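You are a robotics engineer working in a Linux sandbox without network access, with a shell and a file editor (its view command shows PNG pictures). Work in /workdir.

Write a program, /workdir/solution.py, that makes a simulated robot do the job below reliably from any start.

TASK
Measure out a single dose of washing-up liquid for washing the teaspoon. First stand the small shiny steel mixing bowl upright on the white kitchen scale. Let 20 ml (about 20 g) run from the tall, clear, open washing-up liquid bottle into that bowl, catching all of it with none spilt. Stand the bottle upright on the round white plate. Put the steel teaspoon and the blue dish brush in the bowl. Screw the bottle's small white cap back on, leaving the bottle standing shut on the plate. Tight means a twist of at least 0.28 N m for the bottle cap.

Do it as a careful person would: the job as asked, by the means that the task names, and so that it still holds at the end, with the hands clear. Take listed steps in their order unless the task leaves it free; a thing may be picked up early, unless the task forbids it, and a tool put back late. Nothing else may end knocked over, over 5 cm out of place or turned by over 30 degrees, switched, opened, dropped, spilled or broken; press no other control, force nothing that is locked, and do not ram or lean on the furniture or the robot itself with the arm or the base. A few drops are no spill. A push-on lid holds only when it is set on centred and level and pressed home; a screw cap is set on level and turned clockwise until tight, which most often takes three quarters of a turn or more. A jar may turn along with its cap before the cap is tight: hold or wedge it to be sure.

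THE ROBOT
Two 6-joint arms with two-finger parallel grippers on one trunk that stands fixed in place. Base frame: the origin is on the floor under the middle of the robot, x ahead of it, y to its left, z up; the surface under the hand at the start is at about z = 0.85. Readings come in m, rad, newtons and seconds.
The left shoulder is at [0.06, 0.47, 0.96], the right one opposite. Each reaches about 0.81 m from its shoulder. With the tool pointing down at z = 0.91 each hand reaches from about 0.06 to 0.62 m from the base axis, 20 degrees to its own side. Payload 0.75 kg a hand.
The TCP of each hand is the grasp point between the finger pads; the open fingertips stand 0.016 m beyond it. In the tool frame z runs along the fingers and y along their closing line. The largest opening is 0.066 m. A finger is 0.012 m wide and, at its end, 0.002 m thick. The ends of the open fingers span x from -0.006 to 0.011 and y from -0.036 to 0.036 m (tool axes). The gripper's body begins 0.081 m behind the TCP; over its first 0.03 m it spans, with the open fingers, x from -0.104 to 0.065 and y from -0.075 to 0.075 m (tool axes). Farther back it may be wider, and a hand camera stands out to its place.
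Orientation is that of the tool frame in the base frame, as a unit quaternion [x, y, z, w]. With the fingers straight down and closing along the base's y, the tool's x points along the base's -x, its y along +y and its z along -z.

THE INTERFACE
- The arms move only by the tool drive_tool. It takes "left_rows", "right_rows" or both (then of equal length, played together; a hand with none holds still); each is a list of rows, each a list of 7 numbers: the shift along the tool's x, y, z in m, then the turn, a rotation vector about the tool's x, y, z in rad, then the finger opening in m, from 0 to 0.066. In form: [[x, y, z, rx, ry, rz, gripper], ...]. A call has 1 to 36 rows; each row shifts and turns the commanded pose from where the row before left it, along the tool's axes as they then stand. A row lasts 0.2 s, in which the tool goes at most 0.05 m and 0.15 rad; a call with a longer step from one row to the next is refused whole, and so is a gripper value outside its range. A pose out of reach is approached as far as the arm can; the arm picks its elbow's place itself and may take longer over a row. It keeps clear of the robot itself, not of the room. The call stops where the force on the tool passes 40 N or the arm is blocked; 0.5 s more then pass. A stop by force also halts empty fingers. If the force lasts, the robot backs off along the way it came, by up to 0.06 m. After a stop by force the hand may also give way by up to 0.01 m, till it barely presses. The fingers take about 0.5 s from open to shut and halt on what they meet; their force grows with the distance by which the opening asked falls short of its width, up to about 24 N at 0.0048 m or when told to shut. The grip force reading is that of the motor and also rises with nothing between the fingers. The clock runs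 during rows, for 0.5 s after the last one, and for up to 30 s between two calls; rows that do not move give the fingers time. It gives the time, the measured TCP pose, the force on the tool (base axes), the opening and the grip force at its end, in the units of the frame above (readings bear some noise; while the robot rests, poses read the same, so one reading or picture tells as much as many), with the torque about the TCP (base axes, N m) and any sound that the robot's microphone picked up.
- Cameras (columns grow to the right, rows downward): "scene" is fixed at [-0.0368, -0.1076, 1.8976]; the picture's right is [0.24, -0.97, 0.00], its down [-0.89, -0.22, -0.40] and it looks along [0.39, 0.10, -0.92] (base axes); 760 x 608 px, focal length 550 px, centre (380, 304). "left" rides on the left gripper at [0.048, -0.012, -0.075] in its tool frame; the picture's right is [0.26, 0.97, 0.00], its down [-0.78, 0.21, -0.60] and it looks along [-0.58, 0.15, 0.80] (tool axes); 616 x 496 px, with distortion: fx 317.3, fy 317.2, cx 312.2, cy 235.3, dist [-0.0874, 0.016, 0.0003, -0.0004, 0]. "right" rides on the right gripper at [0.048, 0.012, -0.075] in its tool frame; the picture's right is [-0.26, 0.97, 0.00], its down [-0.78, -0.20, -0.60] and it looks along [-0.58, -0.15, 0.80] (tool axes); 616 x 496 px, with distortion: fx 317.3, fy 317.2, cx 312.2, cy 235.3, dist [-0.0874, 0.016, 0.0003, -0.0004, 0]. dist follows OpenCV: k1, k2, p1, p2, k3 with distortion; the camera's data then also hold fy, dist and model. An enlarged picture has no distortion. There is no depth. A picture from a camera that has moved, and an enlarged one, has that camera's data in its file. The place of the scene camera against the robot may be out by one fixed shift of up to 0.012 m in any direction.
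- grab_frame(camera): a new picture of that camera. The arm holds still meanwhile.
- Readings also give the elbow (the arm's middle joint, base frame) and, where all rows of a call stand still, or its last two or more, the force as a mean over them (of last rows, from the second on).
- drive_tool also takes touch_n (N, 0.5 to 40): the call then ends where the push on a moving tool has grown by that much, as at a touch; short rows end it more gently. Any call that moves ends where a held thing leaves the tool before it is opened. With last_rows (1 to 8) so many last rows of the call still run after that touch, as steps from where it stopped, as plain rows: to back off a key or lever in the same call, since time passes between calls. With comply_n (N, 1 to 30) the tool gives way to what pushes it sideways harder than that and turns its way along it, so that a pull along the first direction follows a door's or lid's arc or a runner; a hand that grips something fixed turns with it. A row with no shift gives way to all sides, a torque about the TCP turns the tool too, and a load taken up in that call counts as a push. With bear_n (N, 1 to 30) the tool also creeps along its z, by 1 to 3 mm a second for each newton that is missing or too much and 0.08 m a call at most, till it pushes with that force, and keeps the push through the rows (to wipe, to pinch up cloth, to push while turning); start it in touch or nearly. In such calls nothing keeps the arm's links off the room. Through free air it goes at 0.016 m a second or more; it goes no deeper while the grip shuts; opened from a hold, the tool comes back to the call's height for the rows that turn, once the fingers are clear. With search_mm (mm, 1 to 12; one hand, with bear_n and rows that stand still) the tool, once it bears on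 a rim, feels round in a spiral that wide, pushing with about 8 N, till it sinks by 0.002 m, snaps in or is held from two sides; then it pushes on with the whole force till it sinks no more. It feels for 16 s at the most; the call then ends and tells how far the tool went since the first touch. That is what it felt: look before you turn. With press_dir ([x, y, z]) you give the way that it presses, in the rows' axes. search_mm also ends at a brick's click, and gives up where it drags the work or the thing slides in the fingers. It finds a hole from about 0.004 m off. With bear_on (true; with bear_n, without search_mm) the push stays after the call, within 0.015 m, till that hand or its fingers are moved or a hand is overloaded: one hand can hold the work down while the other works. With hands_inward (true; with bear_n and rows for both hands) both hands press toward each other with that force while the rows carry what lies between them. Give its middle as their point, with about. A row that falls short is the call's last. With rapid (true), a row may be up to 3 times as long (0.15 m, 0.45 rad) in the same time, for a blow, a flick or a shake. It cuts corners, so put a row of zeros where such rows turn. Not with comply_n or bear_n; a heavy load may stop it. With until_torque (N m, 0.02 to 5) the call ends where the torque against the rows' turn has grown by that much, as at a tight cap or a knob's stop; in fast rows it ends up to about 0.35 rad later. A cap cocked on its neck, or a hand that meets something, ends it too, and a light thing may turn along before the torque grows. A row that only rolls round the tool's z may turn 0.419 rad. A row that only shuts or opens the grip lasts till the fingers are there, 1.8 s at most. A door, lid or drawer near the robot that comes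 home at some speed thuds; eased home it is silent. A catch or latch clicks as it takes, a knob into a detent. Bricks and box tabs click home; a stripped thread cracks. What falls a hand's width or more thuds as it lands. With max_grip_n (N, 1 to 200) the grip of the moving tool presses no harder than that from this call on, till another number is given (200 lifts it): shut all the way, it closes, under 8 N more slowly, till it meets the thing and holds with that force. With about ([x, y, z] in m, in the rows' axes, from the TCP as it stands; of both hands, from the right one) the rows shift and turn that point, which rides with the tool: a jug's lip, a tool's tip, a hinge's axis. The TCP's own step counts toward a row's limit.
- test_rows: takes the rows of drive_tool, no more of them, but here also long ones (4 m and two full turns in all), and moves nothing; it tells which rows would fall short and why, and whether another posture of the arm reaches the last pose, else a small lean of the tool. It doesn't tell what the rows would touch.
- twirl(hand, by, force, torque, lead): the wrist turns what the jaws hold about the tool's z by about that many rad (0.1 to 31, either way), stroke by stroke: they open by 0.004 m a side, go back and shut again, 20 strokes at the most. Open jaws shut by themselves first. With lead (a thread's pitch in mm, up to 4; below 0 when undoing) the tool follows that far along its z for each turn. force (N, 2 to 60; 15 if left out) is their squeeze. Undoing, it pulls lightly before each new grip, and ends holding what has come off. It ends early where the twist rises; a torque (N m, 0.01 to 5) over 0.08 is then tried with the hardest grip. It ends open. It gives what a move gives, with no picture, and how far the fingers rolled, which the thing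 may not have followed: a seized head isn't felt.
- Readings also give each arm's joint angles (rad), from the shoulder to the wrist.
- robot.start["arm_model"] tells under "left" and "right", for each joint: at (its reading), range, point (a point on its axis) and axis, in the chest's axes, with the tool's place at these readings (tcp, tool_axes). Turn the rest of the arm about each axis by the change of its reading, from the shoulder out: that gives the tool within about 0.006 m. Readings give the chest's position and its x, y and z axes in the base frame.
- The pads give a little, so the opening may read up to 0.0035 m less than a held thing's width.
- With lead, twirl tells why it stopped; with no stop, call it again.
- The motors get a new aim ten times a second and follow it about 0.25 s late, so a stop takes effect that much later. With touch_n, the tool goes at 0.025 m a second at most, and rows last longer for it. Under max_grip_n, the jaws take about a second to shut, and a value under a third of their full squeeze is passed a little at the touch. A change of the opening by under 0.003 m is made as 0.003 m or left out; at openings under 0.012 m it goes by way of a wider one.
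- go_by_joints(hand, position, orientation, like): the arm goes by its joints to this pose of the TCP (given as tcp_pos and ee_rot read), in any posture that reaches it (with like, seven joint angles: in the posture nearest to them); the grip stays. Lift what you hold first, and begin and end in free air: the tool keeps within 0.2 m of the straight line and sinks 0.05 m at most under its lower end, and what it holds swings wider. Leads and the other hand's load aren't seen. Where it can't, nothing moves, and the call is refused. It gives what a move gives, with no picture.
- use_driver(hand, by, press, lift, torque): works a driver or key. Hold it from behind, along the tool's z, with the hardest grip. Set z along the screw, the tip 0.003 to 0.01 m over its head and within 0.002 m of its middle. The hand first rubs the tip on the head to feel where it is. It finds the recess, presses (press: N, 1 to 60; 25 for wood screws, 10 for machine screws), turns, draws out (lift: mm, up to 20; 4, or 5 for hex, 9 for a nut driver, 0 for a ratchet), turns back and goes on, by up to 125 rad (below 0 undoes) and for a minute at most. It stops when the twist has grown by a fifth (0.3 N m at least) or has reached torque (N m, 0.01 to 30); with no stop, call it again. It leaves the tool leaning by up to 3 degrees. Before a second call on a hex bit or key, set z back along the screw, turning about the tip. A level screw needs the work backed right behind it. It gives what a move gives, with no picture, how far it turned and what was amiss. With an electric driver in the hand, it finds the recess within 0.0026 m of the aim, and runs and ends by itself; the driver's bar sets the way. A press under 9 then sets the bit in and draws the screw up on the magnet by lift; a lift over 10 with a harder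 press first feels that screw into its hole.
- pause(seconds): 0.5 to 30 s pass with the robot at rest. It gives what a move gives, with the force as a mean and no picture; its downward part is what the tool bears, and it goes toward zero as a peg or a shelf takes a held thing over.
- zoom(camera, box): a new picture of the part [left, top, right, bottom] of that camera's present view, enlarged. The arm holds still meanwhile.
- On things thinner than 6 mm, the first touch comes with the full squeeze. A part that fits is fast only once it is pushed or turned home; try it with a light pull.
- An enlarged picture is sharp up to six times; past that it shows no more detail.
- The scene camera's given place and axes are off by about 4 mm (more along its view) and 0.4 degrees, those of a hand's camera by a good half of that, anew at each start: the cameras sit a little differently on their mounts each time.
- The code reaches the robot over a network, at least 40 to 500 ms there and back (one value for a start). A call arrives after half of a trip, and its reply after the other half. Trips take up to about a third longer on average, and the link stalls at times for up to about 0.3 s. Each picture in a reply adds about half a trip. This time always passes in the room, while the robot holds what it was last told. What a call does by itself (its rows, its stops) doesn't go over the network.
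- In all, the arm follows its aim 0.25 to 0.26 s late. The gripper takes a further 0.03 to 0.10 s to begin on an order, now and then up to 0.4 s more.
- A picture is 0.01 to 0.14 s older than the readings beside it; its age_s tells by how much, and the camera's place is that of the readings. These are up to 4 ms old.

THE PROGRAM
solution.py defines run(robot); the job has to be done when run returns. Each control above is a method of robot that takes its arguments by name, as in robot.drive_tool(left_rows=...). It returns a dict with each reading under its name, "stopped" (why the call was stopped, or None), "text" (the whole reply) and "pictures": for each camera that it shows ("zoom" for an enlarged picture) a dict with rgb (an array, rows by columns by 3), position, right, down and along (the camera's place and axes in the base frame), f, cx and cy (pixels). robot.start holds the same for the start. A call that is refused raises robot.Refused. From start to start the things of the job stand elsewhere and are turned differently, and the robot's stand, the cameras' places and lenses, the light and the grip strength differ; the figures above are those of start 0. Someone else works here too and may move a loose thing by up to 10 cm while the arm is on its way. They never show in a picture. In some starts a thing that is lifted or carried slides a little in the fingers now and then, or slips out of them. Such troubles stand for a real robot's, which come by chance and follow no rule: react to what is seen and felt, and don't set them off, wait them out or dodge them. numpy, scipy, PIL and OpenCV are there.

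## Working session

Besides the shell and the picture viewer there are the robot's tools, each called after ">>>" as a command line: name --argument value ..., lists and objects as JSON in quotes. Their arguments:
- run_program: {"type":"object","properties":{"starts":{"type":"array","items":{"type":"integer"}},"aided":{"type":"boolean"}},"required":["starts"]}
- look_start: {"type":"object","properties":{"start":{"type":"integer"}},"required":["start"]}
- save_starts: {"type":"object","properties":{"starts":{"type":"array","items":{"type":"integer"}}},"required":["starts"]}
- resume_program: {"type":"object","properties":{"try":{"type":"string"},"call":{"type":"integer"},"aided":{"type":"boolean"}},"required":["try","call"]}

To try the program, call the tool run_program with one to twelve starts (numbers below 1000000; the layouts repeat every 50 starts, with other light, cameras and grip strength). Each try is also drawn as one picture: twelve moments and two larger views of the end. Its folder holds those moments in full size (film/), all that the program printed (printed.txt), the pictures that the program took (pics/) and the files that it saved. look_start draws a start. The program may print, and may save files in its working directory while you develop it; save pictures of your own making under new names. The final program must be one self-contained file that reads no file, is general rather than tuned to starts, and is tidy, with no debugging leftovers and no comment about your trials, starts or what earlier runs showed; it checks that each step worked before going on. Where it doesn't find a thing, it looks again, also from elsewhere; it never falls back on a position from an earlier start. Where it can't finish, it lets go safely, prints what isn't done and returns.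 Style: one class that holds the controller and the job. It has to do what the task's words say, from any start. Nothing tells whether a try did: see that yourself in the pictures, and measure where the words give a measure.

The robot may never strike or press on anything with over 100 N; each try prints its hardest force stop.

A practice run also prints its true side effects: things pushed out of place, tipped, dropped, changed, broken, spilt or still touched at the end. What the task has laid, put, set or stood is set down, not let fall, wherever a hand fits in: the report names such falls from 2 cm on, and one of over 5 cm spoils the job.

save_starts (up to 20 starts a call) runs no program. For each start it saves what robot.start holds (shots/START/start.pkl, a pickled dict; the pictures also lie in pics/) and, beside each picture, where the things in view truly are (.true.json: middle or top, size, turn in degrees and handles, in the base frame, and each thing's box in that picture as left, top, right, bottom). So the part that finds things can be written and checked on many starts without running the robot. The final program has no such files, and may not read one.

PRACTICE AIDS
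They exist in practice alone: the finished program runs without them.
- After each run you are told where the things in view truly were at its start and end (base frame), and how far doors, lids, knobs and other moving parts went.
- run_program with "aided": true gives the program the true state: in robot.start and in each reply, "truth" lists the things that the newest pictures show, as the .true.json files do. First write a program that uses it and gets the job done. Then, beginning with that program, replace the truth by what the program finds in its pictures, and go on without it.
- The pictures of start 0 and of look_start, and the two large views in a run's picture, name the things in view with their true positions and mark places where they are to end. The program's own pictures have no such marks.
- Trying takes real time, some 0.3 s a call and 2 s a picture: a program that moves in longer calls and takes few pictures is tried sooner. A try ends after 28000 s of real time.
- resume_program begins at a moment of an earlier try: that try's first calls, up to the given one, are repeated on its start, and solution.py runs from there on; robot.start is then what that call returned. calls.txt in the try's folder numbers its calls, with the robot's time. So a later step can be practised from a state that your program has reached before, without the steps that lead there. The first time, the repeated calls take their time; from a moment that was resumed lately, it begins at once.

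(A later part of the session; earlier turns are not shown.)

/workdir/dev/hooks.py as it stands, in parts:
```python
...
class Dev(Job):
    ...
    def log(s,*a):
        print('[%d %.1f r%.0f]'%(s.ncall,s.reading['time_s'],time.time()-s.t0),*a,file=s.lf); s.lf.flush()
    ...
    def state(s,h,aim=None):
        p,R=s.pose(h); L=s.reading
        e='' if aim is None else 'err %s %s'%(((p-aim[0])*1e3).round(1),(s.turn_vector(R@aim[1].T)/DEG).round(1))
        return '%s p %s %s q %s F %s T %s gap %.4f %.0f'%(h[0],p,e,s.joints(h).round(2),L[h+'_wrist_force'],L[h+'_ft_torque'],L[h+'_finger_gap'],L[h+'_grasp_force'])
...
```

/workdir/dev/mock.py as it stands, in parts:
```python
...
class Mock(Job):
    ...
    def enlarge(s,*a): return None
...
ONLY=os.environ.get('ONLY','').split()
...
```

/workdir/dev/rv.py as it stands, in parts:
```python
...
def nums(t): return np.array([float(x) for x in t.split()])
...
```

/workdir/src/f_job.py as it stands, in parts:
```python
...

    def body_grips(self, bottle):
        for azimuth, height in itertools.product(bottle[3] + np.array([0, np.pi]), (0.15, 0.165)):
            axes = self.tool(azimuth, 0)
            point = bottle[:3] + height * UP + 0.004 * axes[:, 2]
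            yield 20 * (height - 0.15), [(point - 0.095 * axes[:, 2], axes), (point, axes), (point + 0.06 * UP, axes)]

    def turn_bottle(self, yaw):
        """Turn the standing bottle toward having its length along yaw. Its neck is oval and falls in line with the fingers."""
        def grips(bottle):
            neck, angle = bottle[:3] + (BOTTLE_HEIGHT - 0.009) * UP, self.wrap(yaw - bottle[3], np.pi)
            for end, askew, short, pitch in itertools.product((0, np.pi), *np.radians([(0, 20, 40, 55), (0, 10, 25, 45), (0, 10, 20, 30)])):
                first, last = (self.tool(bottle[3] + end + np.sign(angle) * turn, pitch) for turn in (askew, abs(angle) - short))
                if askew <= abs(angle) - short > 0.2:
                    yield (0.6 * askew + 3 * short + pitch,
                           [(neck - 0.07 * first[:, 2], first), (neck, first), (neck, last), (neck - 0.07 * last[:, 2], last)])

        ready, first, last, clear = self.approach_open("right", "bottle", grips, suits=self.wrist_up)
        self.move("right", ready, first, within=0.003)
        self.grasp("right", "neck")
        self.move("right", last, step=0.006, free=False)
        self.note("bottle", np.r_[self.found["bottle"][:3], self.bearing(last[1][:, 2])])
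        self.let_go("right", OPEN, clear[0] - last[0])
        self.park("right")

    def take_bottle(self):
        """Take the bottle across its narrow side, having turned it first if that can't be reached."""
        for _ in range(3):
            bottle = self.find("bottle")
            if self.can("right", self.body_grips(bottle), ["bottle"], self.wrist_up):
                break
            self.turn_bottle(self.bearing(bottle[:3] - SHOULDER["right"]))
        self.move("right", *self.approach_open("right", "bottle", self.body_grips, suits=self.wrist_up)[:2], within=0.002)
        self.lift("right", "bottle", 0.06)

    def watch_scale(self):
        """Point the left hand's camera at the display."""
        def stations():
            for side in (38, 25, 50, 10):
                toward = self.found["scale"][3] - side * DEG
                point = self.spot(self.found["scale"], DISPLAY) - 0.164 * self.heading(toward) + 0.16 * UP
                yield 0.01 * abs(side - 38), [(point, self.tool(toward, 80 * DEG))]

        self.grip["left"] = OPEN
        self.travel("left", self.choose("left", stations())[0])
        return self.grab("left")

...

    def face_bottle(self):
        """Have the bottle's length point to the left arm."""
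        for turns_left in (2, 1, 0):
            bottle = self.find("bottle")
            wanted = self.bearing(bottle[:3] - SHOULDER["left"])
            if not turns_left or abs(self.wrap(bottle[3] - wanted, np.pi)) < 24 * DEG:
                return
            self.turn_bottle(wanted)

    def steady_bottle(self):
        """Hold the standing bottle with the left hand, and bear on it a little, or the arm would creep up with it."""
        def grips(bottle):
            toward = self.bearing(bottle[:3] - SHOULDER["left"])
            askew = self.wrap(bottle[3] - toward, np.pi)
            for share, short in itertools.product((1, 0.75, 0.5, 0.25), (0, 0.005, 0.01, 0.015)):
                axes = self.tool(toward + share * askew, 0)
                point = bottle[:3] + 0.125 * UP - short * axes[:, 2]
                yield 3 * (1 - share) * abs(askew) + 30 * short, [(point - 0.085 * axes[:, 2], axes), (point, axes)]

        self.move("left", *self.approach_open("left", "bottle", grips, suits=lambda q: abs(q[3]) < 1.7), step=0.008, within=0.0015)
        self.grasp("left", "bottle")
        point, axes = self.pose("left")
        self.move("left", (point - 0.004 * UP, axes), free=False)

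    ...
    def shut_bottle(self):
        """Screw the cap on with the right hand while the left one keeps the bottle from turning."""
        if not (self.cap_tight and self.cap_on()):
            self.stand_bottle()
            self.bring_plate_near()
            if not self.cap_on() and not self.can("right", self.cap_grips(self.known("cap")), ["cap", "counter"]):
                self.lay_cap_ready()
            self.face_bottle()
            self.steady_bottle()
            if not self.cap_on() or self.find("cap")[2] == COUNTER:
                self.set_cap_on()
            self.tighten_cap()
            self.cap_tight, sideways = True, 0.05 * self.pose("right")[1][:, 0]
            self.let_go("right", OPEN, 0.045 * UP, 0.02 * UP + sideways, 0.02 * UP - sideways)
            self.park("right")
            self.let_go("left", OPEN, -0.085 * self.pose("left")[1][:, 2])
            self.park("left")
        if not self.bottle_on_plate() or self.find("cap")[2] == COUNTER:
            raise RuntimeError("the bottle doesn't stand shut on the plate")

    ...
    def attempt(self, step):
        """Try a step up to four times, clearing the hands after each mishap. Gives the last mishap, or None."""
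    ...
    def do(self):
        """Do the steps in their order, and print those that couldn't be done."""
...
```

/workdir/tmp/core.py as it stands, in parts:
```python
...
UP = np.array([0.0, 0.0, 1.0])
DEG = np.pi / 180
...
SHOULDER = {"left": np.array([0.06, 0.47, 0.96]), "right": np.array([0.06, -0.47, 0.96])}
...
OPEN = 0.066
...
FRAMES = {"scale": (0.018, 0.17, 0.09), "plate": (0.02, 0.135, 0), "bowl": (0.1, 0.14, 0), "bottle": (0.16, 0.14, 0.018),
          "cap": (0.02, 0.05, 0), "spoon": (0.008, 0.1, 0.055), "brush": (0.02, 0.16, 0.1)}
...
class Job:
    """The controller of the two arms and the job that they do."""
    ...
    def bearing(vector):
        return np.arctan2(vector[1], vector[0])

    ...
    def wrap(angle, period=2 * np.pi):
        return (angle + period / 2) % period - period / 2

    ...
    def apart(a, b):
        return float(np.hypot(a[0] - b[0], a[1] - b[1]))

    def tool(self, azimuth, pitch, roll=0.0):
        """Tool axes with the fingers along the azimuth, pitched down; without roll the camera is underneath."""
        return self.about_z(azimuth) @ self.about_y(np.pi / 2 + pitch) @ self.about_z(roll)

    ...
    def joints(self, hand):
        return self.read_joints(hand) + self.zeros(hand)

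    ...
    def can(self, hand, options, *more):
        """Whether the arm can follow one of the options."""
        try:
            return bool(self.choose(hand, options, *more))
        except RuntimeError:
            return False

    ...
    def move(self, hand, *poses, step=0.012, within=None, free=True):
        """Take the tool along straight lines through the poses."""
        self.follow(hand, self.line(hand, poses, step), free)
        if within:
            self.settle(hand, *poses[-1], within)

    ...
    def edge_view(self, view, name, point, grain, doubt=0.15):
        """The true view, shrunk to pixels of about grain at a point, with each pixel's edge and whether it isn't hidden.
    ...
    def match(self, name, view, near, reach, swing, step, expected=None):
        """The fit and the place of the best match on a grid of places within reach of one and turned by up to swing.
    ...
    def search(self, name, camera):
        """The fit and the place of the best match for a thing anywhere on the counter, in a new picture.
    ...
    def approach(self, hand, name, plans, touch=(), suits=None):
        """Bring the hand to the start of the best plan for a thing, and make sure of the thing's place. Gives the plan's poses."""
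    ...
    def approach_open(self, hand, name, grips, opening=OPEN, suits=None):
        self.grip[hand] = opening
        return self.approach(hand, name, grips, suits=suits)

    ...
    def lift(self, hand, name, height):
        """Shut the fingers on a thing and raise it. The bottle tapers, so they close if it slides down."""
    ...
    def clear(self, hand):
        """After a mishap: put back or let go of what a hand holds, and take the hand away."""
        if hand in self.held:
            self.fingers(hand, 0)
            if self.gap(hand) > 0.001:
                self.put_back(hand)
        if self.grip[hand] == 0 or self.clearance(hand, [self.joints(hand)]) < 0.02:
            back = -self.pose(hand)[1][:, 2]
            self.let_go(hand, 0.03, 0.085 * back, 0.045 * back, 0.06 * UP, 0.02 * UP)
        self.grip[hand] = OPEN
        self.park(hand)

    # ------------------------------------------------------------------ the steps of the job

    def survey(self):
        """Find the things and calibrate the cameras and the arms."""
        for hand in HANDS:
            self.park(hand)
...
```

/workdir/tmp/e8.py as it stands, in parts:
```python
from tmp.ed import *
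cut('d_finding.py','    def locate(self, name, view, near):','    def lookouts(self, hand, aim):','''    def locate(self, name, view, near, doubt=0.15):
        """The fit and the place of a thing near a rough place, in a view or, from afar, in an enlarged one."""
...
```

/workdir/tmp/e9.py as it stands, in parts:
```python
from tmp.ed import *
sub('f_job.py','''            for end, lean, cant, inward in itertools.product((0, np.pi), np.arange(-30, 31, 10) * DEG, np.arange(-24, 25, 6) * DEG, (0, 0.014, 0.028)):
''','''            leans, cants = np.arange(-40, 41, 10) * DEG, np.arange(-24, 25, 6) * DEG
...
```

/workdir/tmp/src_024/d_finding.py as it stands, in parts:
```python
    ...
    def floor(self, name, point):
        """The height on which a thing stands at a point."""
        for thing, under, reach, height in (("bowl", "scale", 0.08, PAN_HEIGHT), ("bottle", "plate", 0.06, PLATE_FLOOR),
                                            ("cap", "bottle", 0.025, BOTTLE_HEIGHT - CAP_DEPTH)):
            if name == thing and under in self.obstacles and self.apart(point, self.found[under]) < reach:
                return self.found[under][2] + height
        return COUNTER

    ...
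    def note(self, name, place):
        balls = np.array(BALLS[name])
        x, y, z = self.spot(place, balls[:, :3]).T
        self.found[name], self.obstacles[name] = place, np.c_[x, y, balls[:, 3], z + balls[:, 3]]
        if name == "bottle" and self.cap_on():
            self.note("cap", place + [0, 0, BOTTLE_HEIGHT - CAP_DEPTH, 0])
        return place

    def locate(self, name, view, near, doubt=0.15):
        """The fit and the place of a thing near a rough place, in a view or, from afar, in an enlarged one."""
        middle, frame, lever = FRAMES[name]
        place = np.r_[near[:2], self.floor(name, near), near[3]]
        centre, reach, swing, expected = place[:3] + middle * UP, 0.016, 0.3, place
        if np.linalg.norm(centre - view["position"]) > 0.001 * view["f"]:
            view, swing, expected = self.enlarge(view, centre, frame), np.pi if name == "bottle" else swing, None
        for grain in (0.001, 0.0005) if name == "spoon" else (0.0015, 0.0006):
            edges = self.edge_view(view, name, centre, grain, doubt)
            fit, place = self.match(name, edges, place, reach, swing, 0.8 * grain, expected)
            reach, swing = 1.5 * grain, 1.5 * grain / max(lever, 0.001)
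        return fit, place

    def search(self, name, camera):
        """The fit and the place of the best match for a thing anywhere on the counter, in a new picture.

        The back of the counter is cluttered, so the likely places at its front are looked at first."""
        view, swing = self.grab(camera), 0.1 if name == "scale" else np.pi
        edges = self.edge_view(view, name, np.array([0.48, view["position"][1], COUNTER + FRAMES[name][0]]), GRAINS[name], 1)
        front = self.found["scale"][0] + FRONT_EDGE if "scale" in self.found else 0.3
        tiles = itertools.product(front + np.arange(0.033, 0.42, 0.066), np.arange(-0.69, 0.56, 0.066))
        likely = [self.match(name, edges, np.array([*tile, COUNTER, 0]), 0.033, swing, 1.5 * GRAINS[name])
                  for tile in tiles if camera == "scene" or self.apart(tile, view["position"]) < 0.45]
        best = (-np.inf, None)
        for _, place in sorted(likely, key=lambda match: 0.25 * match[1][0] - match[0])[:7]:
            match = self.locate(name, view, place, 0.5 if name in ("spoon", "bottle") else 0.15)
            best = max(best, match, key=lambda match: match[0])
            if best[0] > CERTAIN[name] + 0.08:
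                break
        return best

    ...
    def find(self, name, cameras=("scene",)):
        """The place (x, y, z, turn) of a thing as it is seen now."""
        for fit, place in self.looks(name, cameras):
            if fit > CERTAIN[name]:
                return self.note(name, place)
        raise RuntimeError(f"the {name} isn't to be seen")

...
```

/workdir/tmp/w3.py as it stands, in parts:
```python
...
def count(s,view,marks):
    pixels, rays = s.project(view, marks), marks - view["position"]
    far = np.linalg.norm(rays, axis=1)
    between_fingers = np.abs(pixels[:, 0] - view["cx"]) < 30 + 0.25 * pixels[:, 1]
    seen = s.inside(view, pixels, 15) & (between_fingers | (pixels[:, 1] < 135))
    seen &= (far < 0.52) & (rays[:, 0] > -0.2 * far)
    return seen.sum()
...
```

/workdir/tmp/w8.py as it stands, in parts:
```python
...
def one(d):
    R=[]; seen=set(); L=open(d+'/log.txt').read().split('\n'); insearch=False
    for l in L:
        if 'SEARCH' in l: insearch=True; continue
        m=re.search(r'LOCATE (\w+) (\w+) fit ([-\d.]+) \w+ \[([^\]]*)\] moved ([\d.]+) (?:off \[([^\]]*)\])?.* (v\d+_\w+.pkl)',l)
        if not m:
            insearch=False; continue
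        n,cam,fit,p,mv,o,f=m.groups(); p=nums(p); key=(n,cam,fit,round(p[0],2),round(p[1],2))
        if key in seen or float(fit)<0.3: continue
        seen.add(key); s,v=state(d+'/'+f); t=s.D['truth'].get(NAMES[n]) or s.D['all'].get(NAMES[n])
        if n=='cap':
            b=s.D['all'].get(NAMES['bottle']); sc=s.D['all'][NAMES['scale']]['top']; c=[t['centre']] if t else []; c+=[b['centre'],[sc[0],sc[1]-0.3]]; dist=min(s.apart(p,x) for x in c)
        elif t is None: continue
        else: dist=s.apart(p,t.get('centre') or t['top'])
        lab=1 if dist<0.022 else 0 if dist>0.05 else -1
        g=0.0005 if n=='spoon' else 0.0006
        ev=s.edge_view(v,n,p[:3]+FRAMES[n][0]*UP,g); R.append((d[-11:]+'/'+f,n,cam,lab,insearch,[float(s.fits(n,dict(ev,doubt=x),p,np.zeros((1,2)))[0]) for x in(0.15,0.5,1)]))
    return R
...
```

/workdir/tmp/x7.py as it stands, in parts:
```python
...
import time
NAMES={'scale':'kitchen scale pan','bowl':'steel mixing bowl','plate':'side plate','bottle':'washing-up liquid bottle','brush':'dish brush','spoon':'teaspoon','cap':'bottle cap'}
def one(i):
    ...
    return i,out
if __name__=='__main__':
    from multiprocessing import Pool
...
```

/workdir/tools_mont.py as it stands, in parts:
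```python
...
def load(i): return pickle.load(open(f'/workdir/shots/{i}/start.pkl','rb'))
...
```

```bash
cd /workdir && cat > tmp/x8.py <<'EOF'
from dev.rv import *
def sectors(s,v,place,n,swing):
    centre=place[:3]+0.16*UP; rough,sharp=(s.edge_view(v,'bottle',centre,g) for g in (0.0015,0.0006)); out=[]
    for k in range(n):
        first=s.match('bottle',rough,place+[0,0,0,k*np.pi/n],0.016,swing,0.0012)[1]
        out.append(s.match('bottle',sharp,first,0.00225,0.00225/0.018,0.00048))
    return out
def one(d):
    R=[]; seen=set(); g=np.random.default_rng(0)
    for l in open(d+'/log.txt'):
        m=re.search(r'LOCATE bottle scene fit ([-\d.]+) \w+ \[([^\]]*)\] moved ([\d.]+) off \[([^\]]*)\] ([-\d.]+) (v(\d+)_\w+.pkl)',l)
        if not m or int(m.group(7))<30: continue
        p=nums(m.group(2)); s,v=state(d+'/'+m.group(6)); t=s.D['truth']['washing-up liquid bottle']
        if s.apart(p,t['centre'])>0.025 or s.grip['left']==0 or t.get('tilt',0)>2: continue
        key=(round(t['centre'][0],3),round(t['centre'][1],3),round(t['yaw']),round(s.joints('right')[0],1),round(s.joints('left')[0],1))
        if key in seen: continue
        seen.add(key); near=np.r_[s.found['bottle'][:2] if s.apart(s.found['bottle'],p)<0.012 else p[:2],p[2],t['yaw']*DEG+g.normal(0,.06)]
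        R.append(dict(f=d[5:]+'/'+m.group(6),t=np.r_[t['centre'][:2],0,t['yaw']*DEG],old=sectors(s,v,near,1,np.pi),s6=sectors(s,v,near,6,0.27),s9=sectors(s,v,near,9,0.14)))
    return R
if __name__=='__main__':
    from multiprocessing import Pool
    with Pool(2) as p: R=sum(p.map(one,sorted(glob.glob('runs/02[234]*'))),[])
    pickle.dump(R,open('tmp/x8.pkl','wb'))
EOF
time timeout 570 ./py tmp/x8.py; cat > tmp/x9.py <<'EOF'
from dev.rv import *
R=pickle.load(open('tmp/x8.pkl','rb')); print(len(R))
def err(r,p): return abs(Job.wrap(p[3]-r['t'][3],np.pi))/DEG
def rep(n,E): E=np.array(E); print(n,'med %.1f p90 %.1f  >10: %d >15: %d >25: %d max %.0f'%(np.median(E),np.percentile(E,90),(E>10).sum(),(E>15).sum(),(E>25).sum(),E.max()))
rep('old',[err(r,r['old'][0][1]) for r in R])
for key in('s6','s9'):
    for b in (0,0.02,0.04,0.07):
        rep('%s right belief %.2f'%(key,b),[err(r,max(enumerate(r[key]),key=lambda m:m[1][0]+b*(m[0]==0))[1][1]) for r in R])
        for w in (1,2): rep('      belief off %d'%w,[err(r,max(enumerate(r[key]),key=lambda m:m[1][0]+b*(m[0]==w%len(r[key])))[1][1]) for r in R for w in (w,-w)])
EOF
./py tmp/x9.py
```

```text
213
old med 1.2 p90 3.3  >10: 3 >15: 3 >25: 2 max 28
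s6 right belief 0.00 med 1.2 p90 3.3  >10: 1 >15: 1 >25: 0 max 24
real	0m57.906s
user	1m45.289s
sys	0m6.183s
Traceback (most recent call last):
  File "/workdir/tmp/x9.py", line 9, in <module>
    for w in (1,2): rep('      belief off %d'%w,[err(r,max(enumerate(r[key]),key=lambda m:m[1][0]+b*(m[0]==w%len(r[key])))[1][1]) for r in R for w in (w,-w)])
                                                                                                                                                       ^
UnboundLocalError: cannot access local variable 'w' where it is not associated with a value
```

```bash
cd /workdir && sed -i 's/for r in R for w in (w,-w)\])/for r in R for u in (w,-w)])/; s/m\[0\]==w%len/m[0]==u%len/' tmp/x9.py && ./py tmp/x9.py
```

```text
213
old med 1.2 p90 3.3  >10: 3 >15: 3 >25: 2 max 28
s6 right belief 0.00 med 1.2 p90 3.3  >10: 1 >15: 1 >25: 0 max 24
      belief off 1 med 1.2 p90 3.3  >10: 2 >15: 2 >25: 0 max 24
      belief off 2 med 1.2 p90 3.3  >10: 2 >15: 2 >25: 0 max 24
s6 right belief 0.02 med 1.2 p90 3.3  >10: 1 >15: 1 >25: 0 max 24
      belief off 1 med 1.2 p90 3.4  >10: 7 >15: 7 >25: 0 max 24
      belief off 2 med 1.2 p90 3.3  >10: 2 >15: 2 >25: 0 max 24
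s6 right belief 0.04 med 1.2 p90 3.3  >10: 0 >15: 0 >25: 0 max 8
      belief off 1 med 1.2 p90 4.1  >10: 10 >15: 9 >25: 2 max 27
      belief off 2 med 1.2 p90 3.3  >10: 2 >15: 2 >25: 0 max 24
s6 right belief 0.07 med 1.2 p90 3.3  >10: 0 >15: 0 >25: 0 max 8
      belief off 1 med 1.3 p90 5.8  >10: 12 >15: 11 >25: 2 max 27
      belief off 2 med 1.2 p90 3.3  >10: 2 >15: 2 >25: 0 max 24
s9 right belief 0.00 med 1.1 p90 3.3  >10: 1 >15: 1 >25: 0 max 23
      belief off 1 med 1.1 p90 3.3  >10: 2 >15: 2 >25: 0 max 23
      belief off 2 med 1.1 p90 3.3  >10: 2 >15: 2 >25: 0 max 23
s9 right belief 0.02 med 1.0 p90 3.3  >10: 1 >15: 1 >25: 0 max 23
      belief off 1 med 1.2 p90 3.6  >10: 5 >15: 5 >25: 0 max 24
      belief off 2 med 1.1 p90 3.3  >10: 3 >15: 3 >25: 0 max 24
s9 right belief 0.04 med 1.0 p90 3.3  >10: 0 >15: 0 >25: 0 max 8
      belief off 1 med 1.3 p90 4.4  >10: 8 >15: 8 >25: 0 max 24
      belief off 2 med 1.1 p90 3.3  >10: 7 >15: 7 >25: 1 max 27
s9 right belief 0.07 med 1.0 p90 3.3  >10: 0 >15: 0 >25: 0 max 8
      belief off 1 med 1.8 p90 5.2  >10: 10 >15: 10 >25: 0 max 24
      belief off 2 med 1.1 p90 3.3  >10: 9 >15: 9 >25: 4 max 27
```

```bash
cd /workdir && cat > tmp/e10.py <<'EOF'
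from tmp.ed import *
cut('d_finding.py','    def locate(self, name, view, near, doubt=0.15):','    def search(self, name, camera):','''    def locate(self, name, view, near, doubt=0.15):
        """The fit and the place of a thing near a rough place, in a view or, from afar, in an enlarged one."""
        middle, frame, lever = FRAMES[name]
        place = np.r_[near[:2], self.floor(name, near), near[3]]
        centre, expected = place[:3] + middle * UP, place
        if np.linalg.norm(centre - view["position"]) > 0.001 * view["f"]:
            view, expected = self.enlarge(view, centre, frame), None
        coarse, fine = (0.001, 0.0005) if name == "spoon" else (0.0015, 0.0006)
        rough, sharp = (self.edge_view(view, name, centre, grain, doubt) for grain in (coarse, fine))
        matches = []
        for turn in np.arange(0, 180, 30) * DEG if name == "bottle" and expected is None else [0]:
            first = self.match(name, rough, place + [0, 0, 0, turn], 0.016, 0.3, 0.8 * coarse, expected)[1]
            matches.append(self.match(name, sharp, first, 1.5 * coarse, 1.5 * coarse / max(lever, 0.001), 0.8 * fine, expected))
        return max(matches, key=lambda match: match[0] + 0.025 * (match is matches[0]))

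''')
cut('f_job.py','    def take_bottle(self):','    def watch_scale(self):','''    def approach_bottle(self, hand, grips, suits):
        """Approach the bottle for a grip across its narrow side, having turned it first if that can't be reached."""
        for _ in range(3):
            bottle = self.find("bottle")
            if self.can(hand, grips(bottle), ["bottle"], suits):
                break
            self.turn_bottle(self.bearing(bottle[:3] - SHOULDER[hand]))
        return self.approach_open(hand, "bottle", grips, suits=suits)

    def take_bottle(self):
        def grips(bottle):
            for azimuth, height in itertools.product(bottle[3] + np.array([0, np.pi]), (0.15, 0.165)):
                axes = self.tool(azimuth, 0)
                point = bottle[:3] + height * UP + 0.004 * axes[:, 2]
                yield 20 * (height - 0.15), [(point - 0.095 * axes[:, 2], axes), (point, axes), (point + 0.06 * UP, axes)]

        self.move("right", *self.approach_bottle("right", grips, self.wrist_up)[:2], within=0.002)
        self.lift("right", "bottle", 0.06)

''')
cut('f_job.py','    def body_grips(self, bottle):','    def turn_bottle(self, yaw):','')
cut('f_job.py','    def face_bottle(self):','    def steady_bottle(self):','')
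sub('f_job.py','''                yield 3 * (1 - share) * abs(askew) + 30 * short, [(point - 0.085 * axes[:, 2], axes), (point, axes)]

        self.move("left", *self.approach_open("left", "bottle", grips, suits=lambda q: abs(q[3]) < 1.7), step=0.008, within=0.0015)
''','''                if (1 - share) * abs(askew) < 20 * DEG:
                    yield 3 * (1 - share) * abs(askew) + 30 * short, [(point - 0.085 * axes[:, 2], axes), (point, axes)]

        self.move("left", *self.approach_bottle("left", grips, lambda q: abs(q[3]) < 1.7), step=0.008, within=0.0015)
''')
sub('f_job.py','''            self.face_bottle()
''','')
EOF
./py tmp/e10.py; timeout 280 ./py dev/mock.py > tmp/mock_b.txt; diff <(sed 's/^\(..\).*rows [ 0-9]* /\1 /' tmp/mock_a.txt) <(sed 's/^\(..\).*rows [ 0-9]* /\1 /' tmp/mock_b.txt) | cut -c1-200
cat > tmp/x10.py <<'EOF'
from dev.mock import *
import dev.mock as M, copy
def one(i):
    out=''
    M.ONLY[:]=['stand_bowl','prepare','stand_bottle']; s0=Mock(i); s0.do(); M.ONLY[:]=['shut_bottle']
    for d in (-90,-70,-50,-35,-25,25,35,50,70):
        s=copy.deepcopy(s0); s.rep=[]; b=s.found['bottle'].copy(); b[3]=s.bearing(b[:3]-SHOULDER['left'])+d*DEG; s.note('bottle',b); s.attempt(s.shut_bottle)
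        out+=' %d:%s'%(d,'FAIL('+s.rep[-1].split('@')[1][12:]+')' if s.dead else 'T'*s.rep.count('TURN') or '.')
    return '%2d%s'%(i,out)
if __name__=='__main__':
    from multiprocessing import Pool
    with Pool(2) as p:
        for r in p.imap(one,range(0,40,2)): print(r,flush=True)
EOF
timeout 280 ./py tmp/x10.py
```

```text
 0 -90:FAIL(steady_bottle>approach_bottle>turn_bottle>turn_bottle>approach_open>approach>approach) -70:FAIL(steady_bottle>approach_bottle>turn_bottle>turn_bottle>approach_open>approach>approach) -50:FAIL(steady_bottle>approach_bottle>turn_bottle>turn_bottle>approach_open>approach>approach) -35:FAIL(steady_bottle>approach_bottle>turn_bottle>turn_bottle>approach_open>approach>approach) -25:FAIL(steady_bottle>approach_bottle>turn_bottle>turn_bottle>approach_open>approach>approach) 25:FAIL(steady_bottle>approach_bottle>turn_bottle>turn_bottle>approach_open>approach>approach) 35:FAIL(steady_bottle>approach_bottle>turn_bottle>turn_bottle>approach_open>approach>approach) 50:FAIL(steady_bottle>approach_bottle>turn_bottle>turn_bottle>approach_open>approach>approach) 70:FAIL(steady_bottle>approach_bottle>turn_bottle>turn_bottle>approach_open>approach>approach)
 2 -90:FAIL(steady_bottle>approach_bottle>turn_bottle>turn_bottle>approach_open>approach>approach) -70:FAIL(steady_bottle>approach_bottle>turn_bottle>turn_bottle>approach_open>approach>approach) -50:FAIL(steady_bottle>approach_bottle>turn_bottle>turn_bottle>approach_open>approach>approach) -35:FAIL(steady_bottle>approach_bottle>turn_bottle>turn_bottle>approach_open>approach>approach) -25:FAIL(steady_bottle>approach_bottle>turn_bottle>turn_bottle>approach_open>approach>approach) 25:FAIL(steady_bottle>approach_bottle>turn_bottle>turn_bottle>approach_open>approach>approach) 35:FAIL(steady_bottle>approach_bottle>turn_bottle>turn_bottle>approach_open>approach>approach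) 50:FAIL(steady_bottle>approach_bottle>turn_bottle>turn_bottle>approach_open>approach>approach) 70:FAIL(steady_bottle>approach_bottle>turn_bottle>turn_bottle>approach_open>approach>approach)
 4 -90:FAIL(steady_bottle>approach_bottle>turn_bottle>turn_bottle>approach_open>approach>approach) -70:FAIL(steady_bottle>approach_bottle>turn_bottle>turn_bottle>approach_open>approach>approach) -50:FAIL(steady_bottle>approach_bottle>turn_bottle>turn_bottle>approach_open>approach>approach) -35:FAIL(steady_bottle>approach_bottle>turn_bottle>turn_bottle>approach_open>approach>approach) -25:FAIL(steady_bottle>approach_bottle>turn_bottle>turn_bottle>approach_open>approach>approach) 25:FAIL(steady_bottle>approach_bottle>turn_bottle>turn_bottle>approach_open>approach>approach) 35:FAIL(steady_bottle>approach_bottle>turn_bottle>turn_bottle>approach_open>approach>approach) 50:FAIL(steady_bottle>approach_bottle>turn_bottle>turn_bottle>approach_open>approach>approach) 70:FAIL(steady_bottle>approach_bottle>turn_bottle>turn_bottle>approach_open>approach>approach)
 6 -90:FAIL(steady_bottle>approach_bottle>turn_bottle>turn_bottle>approach_open>approach>approach) -70:FAIL(steady_bottle>approach_bottle>turn_bottle>turn_bottle>approach_open>approach>approach) -50:FAIL(steady_bottle>approach_bottle>turn_bottle>turn_bottle>approach_open>approach>approach) -35:FAIL(steady_bottle>approach_bottle>turn_bottle>turn_bottle>approach_open>approach>approach) -25:FAIL(steady_bottle>approach_bottle>turn_bottle>turn_bottle>approach_open>approach>approach) 25:FAIL(steady_bottle>approach_bottle>turn_bottle>turn_bottle>approach_open>approach>approach) 35:FAIL(steady_bottle>approach_bottle>turn_bottle>turn_bottle>approach_open>approach>approach) 50:FAIL(steady_bottle>approach_bottle>turn_bottle>turn_bottle>approach_open>approach>approach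) 70:FAIL(steady_bottle>approach_bottle>turn_bottle>turn_bottle>approach_open>approach>approach)
 8 -90:FAIL(steady_bottle>approach_bottle>turn_bottle>turn_bottle>approach_open>approach>approach) -70:FAIL(steady_bottle>approach_bottle>turn_bottle>turn_bottle>approach_open>approach>approach>clearance>clearances) -50:FAIL(steady_bottle>approach_bottle>turn_bottle>turn_bottle>approach_open>approach>approach) -35:FAIL(steady_bottle>approach_bottle>turn_bottle>turn_bottle>approach_open>approach>approach) -25:FAIL(steady_bottle>approach_bottle>turn_bottle>turn_bottle>approach_open>approach>approach) 25:FAIL(steady_bottle>approach_bottle>turn_bottle>turn_bottle>approach_open>approach>approach) 35:FAIL(steady_bottle>approach_bottle>turn_bottle>turn_bottle>approach_open>approach>approach) 50:FAIL(steady_bottle>approach_bottle>turn_bottle>turn_bottle>approach_open>approach>approach) 70:FAIL(steady_bottle>approach_bottle>turn_bottle>turn_bottle>approach_open>approach>approach)
10 -90:FAIL(steady_bottle>approach_bottle>turn_bottle>turn_bottle>approach_open>approach>approach) -70:FAIL(steady_bottle>approach_bottle>turn_bottle>turn_bottle>approach_open>approach>approach) -50:FAIL(steady_bottle>approach_bottle>turn_bottle>turn_bottle>approach_open>approach>approach) -35:FAIL(steady_bottle>approach_bottle>turn_bottle>turn_bottle>approach_open>approach>approach) -25:FAIL(steady_bottle>approach_bottle>turn_bottle>turn_bottle>approach_open>approach>approach) 25:FAIL(steady_bottle>approach_bottle>turn_bottle>turn_bottle>approach_open>approach>approach) 35:FAIL(steady_bottle>approach_bottle>turn_bottle>turn_bottle>approach_open>approach>approach) 50:FAIL(steady_bottle>approach_bottle>turn_bottle>turn_bottle>approach_open>approach>approach) 70:FAIL(steady_bottle>approach_bottle>turn_bottle>turn_bottle>approach_open>approach>approach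)
12 -90:FAIL(steady_bottle>approach_bottle>turn_bottle>turn_bottle>approach_open>approach>approach) -70:FAIL(steady_bottle>approach_bottle>turn_bottle>turn_bottle>approach_open>approach>approach) -50:FAIL(steady_bottle>approach_bottle>turn_bottle>turn_bottle>approach_open>approach>approach) -35:FAIL(steady_bottle>approach_bottle>turn_bottle>turn_bottle>approach_open>approach>approach) -25:FAIL(steady_bottle>approach_bottle>turn_bottle>turn_bottle>approach_open>approach>approach) 25:FAIL(steady_bottle>approach_bottle>turn_bottle>turn_bottle>approach_open>approach>approach) 35:FAIL(steady_bottle>approach_bottle>turn_bottle>turn_bottle>approach_open>approach>approach) 50:FAIL(steady_bottle>approach_bottle>turn_bottle>turn_bottle>approach_open>approach>approach) 70:FAIL(steady_bottle>approach_bottle>turn_bottle>turn_bottle>approach_open>approach>approach)
14 -90:FAIL(steady_bottle>approach_bottle>turn_bottle>turn_bottle>approach_open>approach>approach) -70:FAIL(steady_bottle>approach_bottle>turn_bottle>turn_bottle>approach_open>approach>approach) -50:FAIL(steady_bottle>approach_bottle>turn_bottle>turn_bottle>approach_open>approach>approach) -35:FAIL(steady_bottle>approach_bottle>turn_bottle>turn_bottle>approach_open>approach>approach) -25:FAIL(steady_bottle>approach_bottle>turn_bottle>turn_bottle>approach_open>approach>approach) 25:FAIL(steady_bottle>approach_bottle>turn_bottle>turn_bottle>approach_open>approach>approach) 35:FAIL(steady_bottle>approach_bottle>turn_bottle>turn_bottle>approach_open>approach>approach) 50:FAIL(steady_bottle>approach_bottle>turn_bottle>turn_bottle>approach_open>approach>approach) 70:FAIL(steady_bottle>approach_bottle>turn_bottle>turn_bottle>approach_open>approach>approach)
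16 -90:FAIL(steady_bottle>approach_bottle>turn_bottle>turn_bottle>approach_open>approach>approach) -70:FAIL(steady_bottle>approach_bottle>turn_bottle>turn_bottle>approach_open>approach>approach) -50:FAIL(steady_bottle>approach_bottle>turn_bottle>turn_bottle>approach_open>approach>approach) -35:FAIL(steady_bottle>approach_bottle>turn_bottle>turn_bottle>approach_open>approach>approach) -25:FAIL(steady_bottle>approach_bottle>turn_bottle>turn_bottle>approach_open>approach>approach) 25:FAIL(steady_bottle>approach_bottle>turn_bottle>turn_bottle>approach_open>approach>approach) 35:FAIL(steady_bottle>approach_bottle>turn_bottle>turn_bottle>approach_open>approach>approach) 50:FAIL(steady_bottle>approach_bottle>turn_bottle>turn_bottle>approach_open>approach>approach) 70:FAIL(steady_bottle>approach_bottle>turn_bottle>turn_bottle>approach_open>approach>approach)
18 -90:FAIL(steady_bottle>approach_bottle>turn_bottle>turn_bottle>approach_open>approach>approach) -70:FAIL(steady_bottle>approach_bottle>turn_bottle>turn_bottle>approach_open>approach>approach) -50:FAIL(steady_bottle>approach_bottle>turn_bottle>turn_bottle>approach_open>approach>approach) -35:FAIL(steady_bottle>approach_bottle>turn_bottle>turn_bottle>approach_open>approach>approach) -25:FAIL(steady_bottle>approach_bottle>turn_bottle>turn_bottle>approach_open>approach>approach) 25:FAIL(steady_bottle>approach_bottle>turn_bottle>turn_bottle>approach_open>approach>approach) 35:FAIL(steady_bottle>approach_bottle>turn_bottle>turn_bottle>approach_open>approach>approach) 50:FAIL(steady_bottle>approach_bottle>turn_bottle>turn_bottle>approach_open>approach>approach) 70:FAIL(steady_bottle>approach_bottle>turn_bottle>turn_bottle>approach_open>approach>approach)
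20 -90:FAIL(steady_bottle>approach_bottle>turn_bottle>turn_bottle>approach_open>approach>approach) -70:FAIL(steady_bottle>approach_bottle>turn_bottle>turn_bottle>approach_open>approach>approach) -50:FAIL(steady_bottle>approach_bottle>turn_bottle>turn_bottle>approach_open>approach>approach) -35:FAIL(steady_bottle>approach_bottle>turn_bottle>turn_bottle>approach_open>approach>approach) -25:FAIL(steady_bottle>approach_bottle>turn_bottle>turn_bottle>approach_open>approach>approach) 25:FAIL(steady_bottle>approach_bottle>turn_bottle>turn_bottle>approach_open>approach>approach) 35:FAIL(steady_bottle>approach_bottle>turn_bottle>turn_bottle>approach_open>approach>approach) 50:FAIL(steady_bottle>approach_bottle>turn_bottle>turn_bottle>approach_open>approach>approach) 70:FAIL(steady_bottle>approach_bottle>turn_bottle>turn_bottle>approach_open>approach>approach)
22 -90:FAIL(steady_bottle>approach_bottle>turn_bottle>turn_bottle>approach_open>approach>approach) -70:FAIL(steady_bottle>approach_bottle>turn_bottle>turn_bottle>approach_open>approach>approach) -50:FAIL(steady_bottle>approach_bottle>turn_bottle>turn_bottle>approach_open>approach>approach) -35:FAIL(steady_bottle>approach_bottle>turn_bottle>turn_bottle>approach_open>approach>approach) -25:FAIL(steady_bottle>approach_bottle>turn_bottle>turn_bottle>approach_open>approach>approach) 25:FAIL(steady_bottle>approach_bottle>turn_bottle>turn_bottle>approach_open>approach>approach) 35:FAIL(steady_bottle>approach_bottle>turn_bottle>turn_bottle>approach_open>approach>approach) 50:FAIL(steady_bottle>approach_bottle>turn_bottle>turn_bottle>approach_open>approach>approach) 70:FAIL(steady_bottle>approach_bottle>turn_bottle>turn_bottle>approach_open>approach>approach)
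24 -90:FAIL(steady_bottle>approach_bottle>turn_bottle>turn_bottle>approach_open>approach>approach) -70:FAIL(steady_bottle>approach_bottle>turn_bottle>turn_bottle>approach_open>approach>approach) -50:FAIL(steady_bottle>approach_bottle>turn_bottle>turn_bottle>approach_open>approach>approach) -35:FAIL(steady_bottle>approach_bottle>turn_bottle>turn_bottle>approach_open>approach>approach) -25:FAIL(steady_bottle>approach_bottle>turn_bottle>turn_bottle>approach_open>approach>approach) 25:FAIL(steady_bottle>approach_bottle>turn_bottle>turn_bottle>approach_open>approach>approach) 35:FAIL(steady_bottle>approach_bottle>turn_bottle>turn_bottle>approach_open>approach>approach) 50:FAIL(steady_bottle>approach_bottle>turn_bottle>turn_bottle>approach_open>approach>approach) 70:FAIL(steady_bottle>approach_bottle>turn_bottle>turn_bottle>approach_open>approach>approach)
26 -90:FAIL(steady_bottle>approach_bottle>turn_bottle>turn_bottle>approach_open>approach>approach) -70:FAIL(steady_bottle>approach_bottle>turn_bottle>turn_bottle>approach_open>approach>approach) -50:FAIL(steady_bottle>approach_bottle>turn_bottle>turn_bottle>approach_open>approach>approach) -35:FAIL(steady_bottle>approach_bottle>turn_bottle>turn_bottle>approach_open>approach>approach) -25:FAIL(steady_bottle>approach_bottle>turn_bottle>turn_bottle>approach_open>approach>approach) 25:FAIL(steady_bottle>approach_bottle>turn_bottle>turn_bottle>approach_open>approach>approach) 35:FAIL(steady_bottle>approach_bottle>turn_bottle>turn_bottle>approach_open>approach>approach) 50:FAIL(steady_bottle>approach_bottle>turn_bottle>turn_bottle>approach_open>approach>approach) 70:FAIL(steady_bottle>approach_bottle>turn_bottle>turn_bottle>approach_open>approach>approach)
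28 -90:FAIL(steady_bottle>approach_bottle>turn_bottle>turn_bottle>approach_open>approach>approach) -70:FAIL(steady_bottle>approach_bottle>turn_bottle>turn_bottle>approach_open>approach>approach) -50:FAIL(steady_bottle>approach_bottle>turn_bottle>turn_bottle>approach_open>approach>approach) -35:FAIL(steady_bottle>approach_bottle>turn_bottle>turn_bottle>approach_open>approach>approach) -25:FAIL(steady_bottle>approach_bottle>turn_bottle>turn_bottle>approach_open>approach>approach) 25:FAIL(steady_bottle>approach_bottle>turn_bottle>turn_bottle>approach_open>approach>approach) 35:FAIL(steady_bottle>approach_bottle>turn_bottle>turn_bottle>approach_open>approach>approach) 50:FAIL(steady_bottle>approach_bottle>turn_bottle>turn_bottle>approach_open>approach>approach) 70:FAIL(steady_bottle>approach_bottle>turn_bottle>turn_bottle>approach_open>approach>approach)
30 -90:FAIL(steady_bottle>approach_bottle>turn_bottle>turn_bottle>approach_open>approach>approach) -70:FAIL(steady_bottle>approach_bottle>turn_bottle>turn_bottle>approach_open>approach>approach) -50:FAIL(steady_bottle>approach_bottle>turn_bottle>turn_bottle>approach_open>approach>approach) -35:FAIL(steady_bottle>approach_bottle>turn_bottle>turn_bottle>approach_open>approach>approach) -25:FAIL(steady_bottle>approach_bottle>turn_bottle>turn_bottle>approach_open>approach>approach) 25:FAIL(steady_bottle>approach_bottle>turn_bottle>turn_bottle>approach_open>approach>approach) 35:FAIL(steady_bottle>approach_bottle>turn_bottle>turn_bottle>approach_open>approach>approach) 50:FAIL(steady_bottle>approach_bottle>turn_bottle>turn_bottle>approach_open>approach>approach) 70:FAIL(steady_bottle>approach_bottle>turn_bottle>turn_bottle>approach_open>approach>approach)
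32 -90:FAIL(steady_bottle>approach_bottle>turn_bottle>turn_bottle>approach_open>approach>approach) -70:FAIL(steady_bottle>approach_bottle>turn_bottle>turn_bottle>approach_open>approach>approach) -50:FAIL(steady_bottle>approach_bottle>turn_bottle>turn_bottle>approach_open>approach>approach) -35:FAIL(steady_bottle>approach_bottle>turn_bottle>turn_bottle>approach_open>approach>approach) -25:FAIL(steady_bottle>approach_bottle>turn_bottle>turn_bottle>approach_open>approach>approach) 25:FAIL(steady_bottle>approach_bottle>turn_bottle>turn_bottle>approach_open>approach>approach) 35:FAIL(steady_bottle>approach_bottle>turn_bottle>turn_bottle>approach_open>approach>approach) 50:FAIL(steady_bottle>approach_bottle>turn_bottle>turn_bottle>approach_open>approach>approach) 70:FAIL(steady_bottle>approach_bottle>turn_bottle>turn_bottle>approach_open>approach>approach)
34 -90:FAIL(steady_bottle>approach_bottle>turn_bottle>turn_bottle>approach_open>approach>approach) -70:FAIL(steady_bottle>approach_bottle>turn_bottle>turn_bottle>approach_open>approach>approach) -50:FAIL(steady_bottle>approach_bottle>turn_bottle>turn_bottle>approach_open>approach>approach) -35:FAIL(steady_bottle>approach_bottle>turn_bottle>turn_bottle>approach_open>approach>approach) -25:FAIL(steady_bottle>approach_bottle>turn_bottle>turn_bottle>approach_open>approach>approach) 25:FAIL(steady_bottle>approach_bottle>turn_bottle>turn_bottle>approach_open>approach>approach) 35:FAIL(steady_bottle>approach_bottle>turn_bottle>turn_bottle>approach_open>approach>approach) 50:FAIL(steady_bottle>approach_bottle>turn_bottle>turn_bottle>approach_open>approach>approach) 70:FAIL(steady_bottle>approach_bottle>turn_bottle>turn_bottle>approach_open>approach>approach)
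36 -90:FAIL(steady_bottle>approach_bottle>turn_bottle>turn_bottle>approach_open>approach>approach) -70:FAIL(steady_bottle>approach_bottle>turn_bottle>turn_bottle>approach_open>approach>approach) -50:FAIL(steady_bottle>approach_bottle>turn_bottle>turn_bottle>approach_open>approach>approach) -35:FAIL(steady_bottle>approach_bottle>turn_bottle>turn_bottle>approach_open>approach>approach) -25:FAIL(steady_bottle>approach_bottle>turn_bottle>turn_bottle>approach_open>approach>approach) 25:FAIL(steady_bottle>approach_bottle>turn_bottle>turn_bottle>approach_open>approach>approach) 35:FAIL(steady_bottle>approach_bottle>turn_bottle>turn_bottle>approach_open>approach>approach) 50:FAIL(steady_bottle>approach_bottle>turn_bottle>turn_bottle>approach_open>approach>approach) 70:FAIL(steady_bottle>approach_bottle>turn_bottle>turn_bottle>approach_open>approach>approach)
38 -90:FAIL(steady_bottle>approach_bottle>turn_bottle>turn_bottle>approach_open>approach>approach) -70:FAIL(steady_bottle>approach_bottle>turn_bottle>turn_bottle>approach_open>approach>approach) -50:FAIL(steady_bottle>approach_bottle>turn_bottle>turn_bottle>approach_open>approach>approach) -35:FAIL(steady_bottle>approach_bottle>turn_bottle>turn_bottle>approach_open>approach>approach) -25:FAIL(steady_bottle>approach_bottle>turn_bottle>turn_bottle>approach_open>approach>approach) 25:FAIL(steady_bottle>approach_bottle>turn_bottle>turn_bottle>approach_open>approach>approach) 35:FAIL(steady_bottle>approach_bottle>turn_bottle>turn_bottle>approach_open>approach>approach) 50:FAIL(steady_bottle>approach_bottle>turn_bottle>turn_bottle>approach_open>approach>approach) 70:FAIL(steady_bottle>approach_bottle>turn_bottle>turn_bottle>approach_open>approach>approach)
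```

```bash
cd /workdir && sed -i "s/M.ONLY\[:\]=\['shut_bottle'\]/M.ONLY[:]=['shut_bottle']; s0.obstacles.pop('spoon'); s0.obstacles.pop('brush')/; s/'FAIL('+s.rep\[-1\].split('@')\[1\]\[12:\]+')' if s.dead/'T'*s.rep.count('TURN')+'F'+s.rep[-1].split('@')[1][12:15] if s.dead/" tmp/x10.py && timeout 280 ./py tmp/x10.py | cut -c1-120
```

```text
 0 -90:TTFste -70:TTFste -50:TTFste -35:TTFste -25:TTFste 25:TFste 35:TFste 50:TFste 70:TTFste
 2 -90:TTFste -70:TTFste -50:TTFste -35:TTFste -25:TTFste 25:TFste 35:TFste 50:TFste 70:TTFste
 4 -90:TTFste -70:TTFste -50:TTFste -35:TFste -25:TFste 25:TFste 35:TFste 50:TFste 70:TTFste
 6 -90:TTFste -70:TTFste -50:TTFste -35:TTFste -25:TTFste 25:TFste 35:TFste 50:TFste 70:TTFste
 8 -90:TFste -70:TFste -50:TTFste -35:TTFste -25:TTFste 25:TFste 35:TFste 50:TFste 70:TFste
10 -90:TTFste -70:TTFste -50:TTFste -35:TTFste -25:TTFste 25:TFste 35:TFste 50:TFste 70:TTFste
12 -90:TTFste -70:TTFste -50:TTFste -35:TFste -25:TFste 25:TFste 35:TFste 50:TFste 70:TTFste
14 -90:TTFste -70:TTFste -50:TTFste -35:TFste -25:TFste 25:TFste 35:TFste 50:TFste 70:TTFste
16 -90:TTFste -70:TTFste -50:TTFste -35:TTFste -25:TFste 25:TFste 35:TFste 50:TFste 70:TTFste
18 -90:TTFste -70:TTFste -50:TTFste -35:TTFste -25:TTFste 25:TFste 35:TFste 50:TFste 70:TTFste
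20 -90:TTFste -70:TTFste -50:TTFste -35:TTFste -25:TTFste 25:TFste 35:TFste 50:TFste 70:TTFste
22 -90:TTFste -70:TTFste -50:TTFste -35:TFste -25:TFste 25:TFste 35:TFste 50:TFste 70:TTFste
24 -90:TTFste -70:TTTFste -50:TTFste -35:TTFste -25:TTFste 25:TFste 35:TFste 50:TFste 70:TTFste
26 -90:TTFste -70:TTFste -50:TTFste -35:TFste -25:TFste 25:TFste 35:TFste 50:TFste 70:TTFste
28 -90:TTFste -70:TTFste -50:TTFste -35:TFste -25:TFste 25:TFste 35:TFste 50:TFste 70:TTFste
30 -90:TTFste -70:TTFste -50:TTFste -35:TTFste -25:TTFste 25:TFste 35:TFste 50:TFste 70:TTFste
32 -90:TTFste -70:TTFste -50:TTFste -35:TFste -25:TFste 25:TFste 35:TFste 50:TFste 70:TTFste
34 -90:TTFste -70:TTFste -50:TTFste -35:TFste -25:TFste 25:TFste 35:TFste 50:TFste 70:TTFste
36 -90:TTFste -70:TTFste -50:TTFste -35:TTFste -25:TTFste 25:TFste 35:TFste 50:TFste 70:TTFste
38 -90:TTFste -70:TTFste -50:TTFste -35:TTFste -25:TTFste 25:TFste 35:TFste 50:TFste 70:TTFste
```

```bash
cd /workdir && cat > tmp/e11.py <<'EOF'
from tmp.ed import *
sub('f_job.py','''        for _ in range(3):
            bottle = self.find("bottle")
            if self.can(hand, grips(bottle), ["bottle"], suits):
                break
            self.turn_bottle(self.bearing(bottle[:3] - SHOULDER[hand]))
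        return self.approach_open(hand, "bottle", grips, suits=suits)
''','''        self.grip[hand] = OPEN
        for _ in range(3):
            bottle = self.find("bottle")
            if self.can(hand, grips(bottle), ["bottle"], suits):
                break
            self.turn_bottle(self.bearing(bottle[:3] - SHOULDER[hand]))
        return self.approach(hand, "bottle", grips, suits=suits)
''')
EOF
./py tmp/e11.py; timeout 400 ./py tmp/x10.py | cut -c1-120
```

```text
 0 -90:TTFste -70:T -50:T -35:. -25:. 25:. 35:. 50:TFste 70:TTFste
 2 -90:T -70:T -50:T -35:. -25:. 25:. 35:. 50:TFste 70:T
 4 -90:TTFste -70:T -50:T -35:. -25:. 25:. 35:. 50:TFste 70:TTFste
 6 -90:T -70:T -50:T -35:. -25:. 25:. 35:. 50:. 70:T
 8 -90:TFste -70:TFste -50:T -35:. -25:. 25:. 35:. 50:. 70:.
10 -90:TTFste -70:T -50:T -35:. -25:. 25:. 35:. 50:TFste 70:TTFste
12 -90:TTFste -70:T -50:T -35:. -25:. 25:. 35:. 50:TFste 70:TTFste
14 -90:TTFste -70:T -50:T -35:. -25:. 25:. 35:. 50:TFste 70:TTFste
16 -90:TTFste -70:T -50:T -35:. -25:. 25:. 35:. 50:TFste 70:TTFste
18 -90:TTFste -70:T -50:T -35:. -25:. 25:. 35:. 50:TFste 70:TTFste
20 -90:TTFste -70:T -50:T -35:. -25:. 25:. 35:. 50:TFste 70:TTFste
22 -90:TTFste -70:T -50:T -35:. -25:. 25:. 35:. 50:TFste 70:TTFste
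24 -90:TTFste -70:T -50:T -35:. -25:. 25:. 35:. 50:TFste 70:TTFste
26 -90:TTFste -70:T -50:T -35:. -25:. 25:. 35:. 50:TFste 70:TTFste
28 -90:TTFste -70:T -50:T -35:. -25:. 25:. 35:. 50:TFste 70:TTFste
30 -90:T -70:T -50:. -35:. -25:. 25:. 35:. 50:. 70:T
32 -90:TTFste -70:T -50:T -35:. -25:. 25:. 35:. 50:TFste 70:TTFste
34 -90:TTFste -70:T -50:T -35:. -25:. 25:. 35:. 50:TFste 70:TTFste
36 -90:TTFste -70:T -50:T -35:. -25:. 25:. 35:. 50:TFste 70:TTFste
38 -90:TTFste -70:T -50:T -35:. -25:. 25:. 35:. 50:TFste 70:TTFste
```

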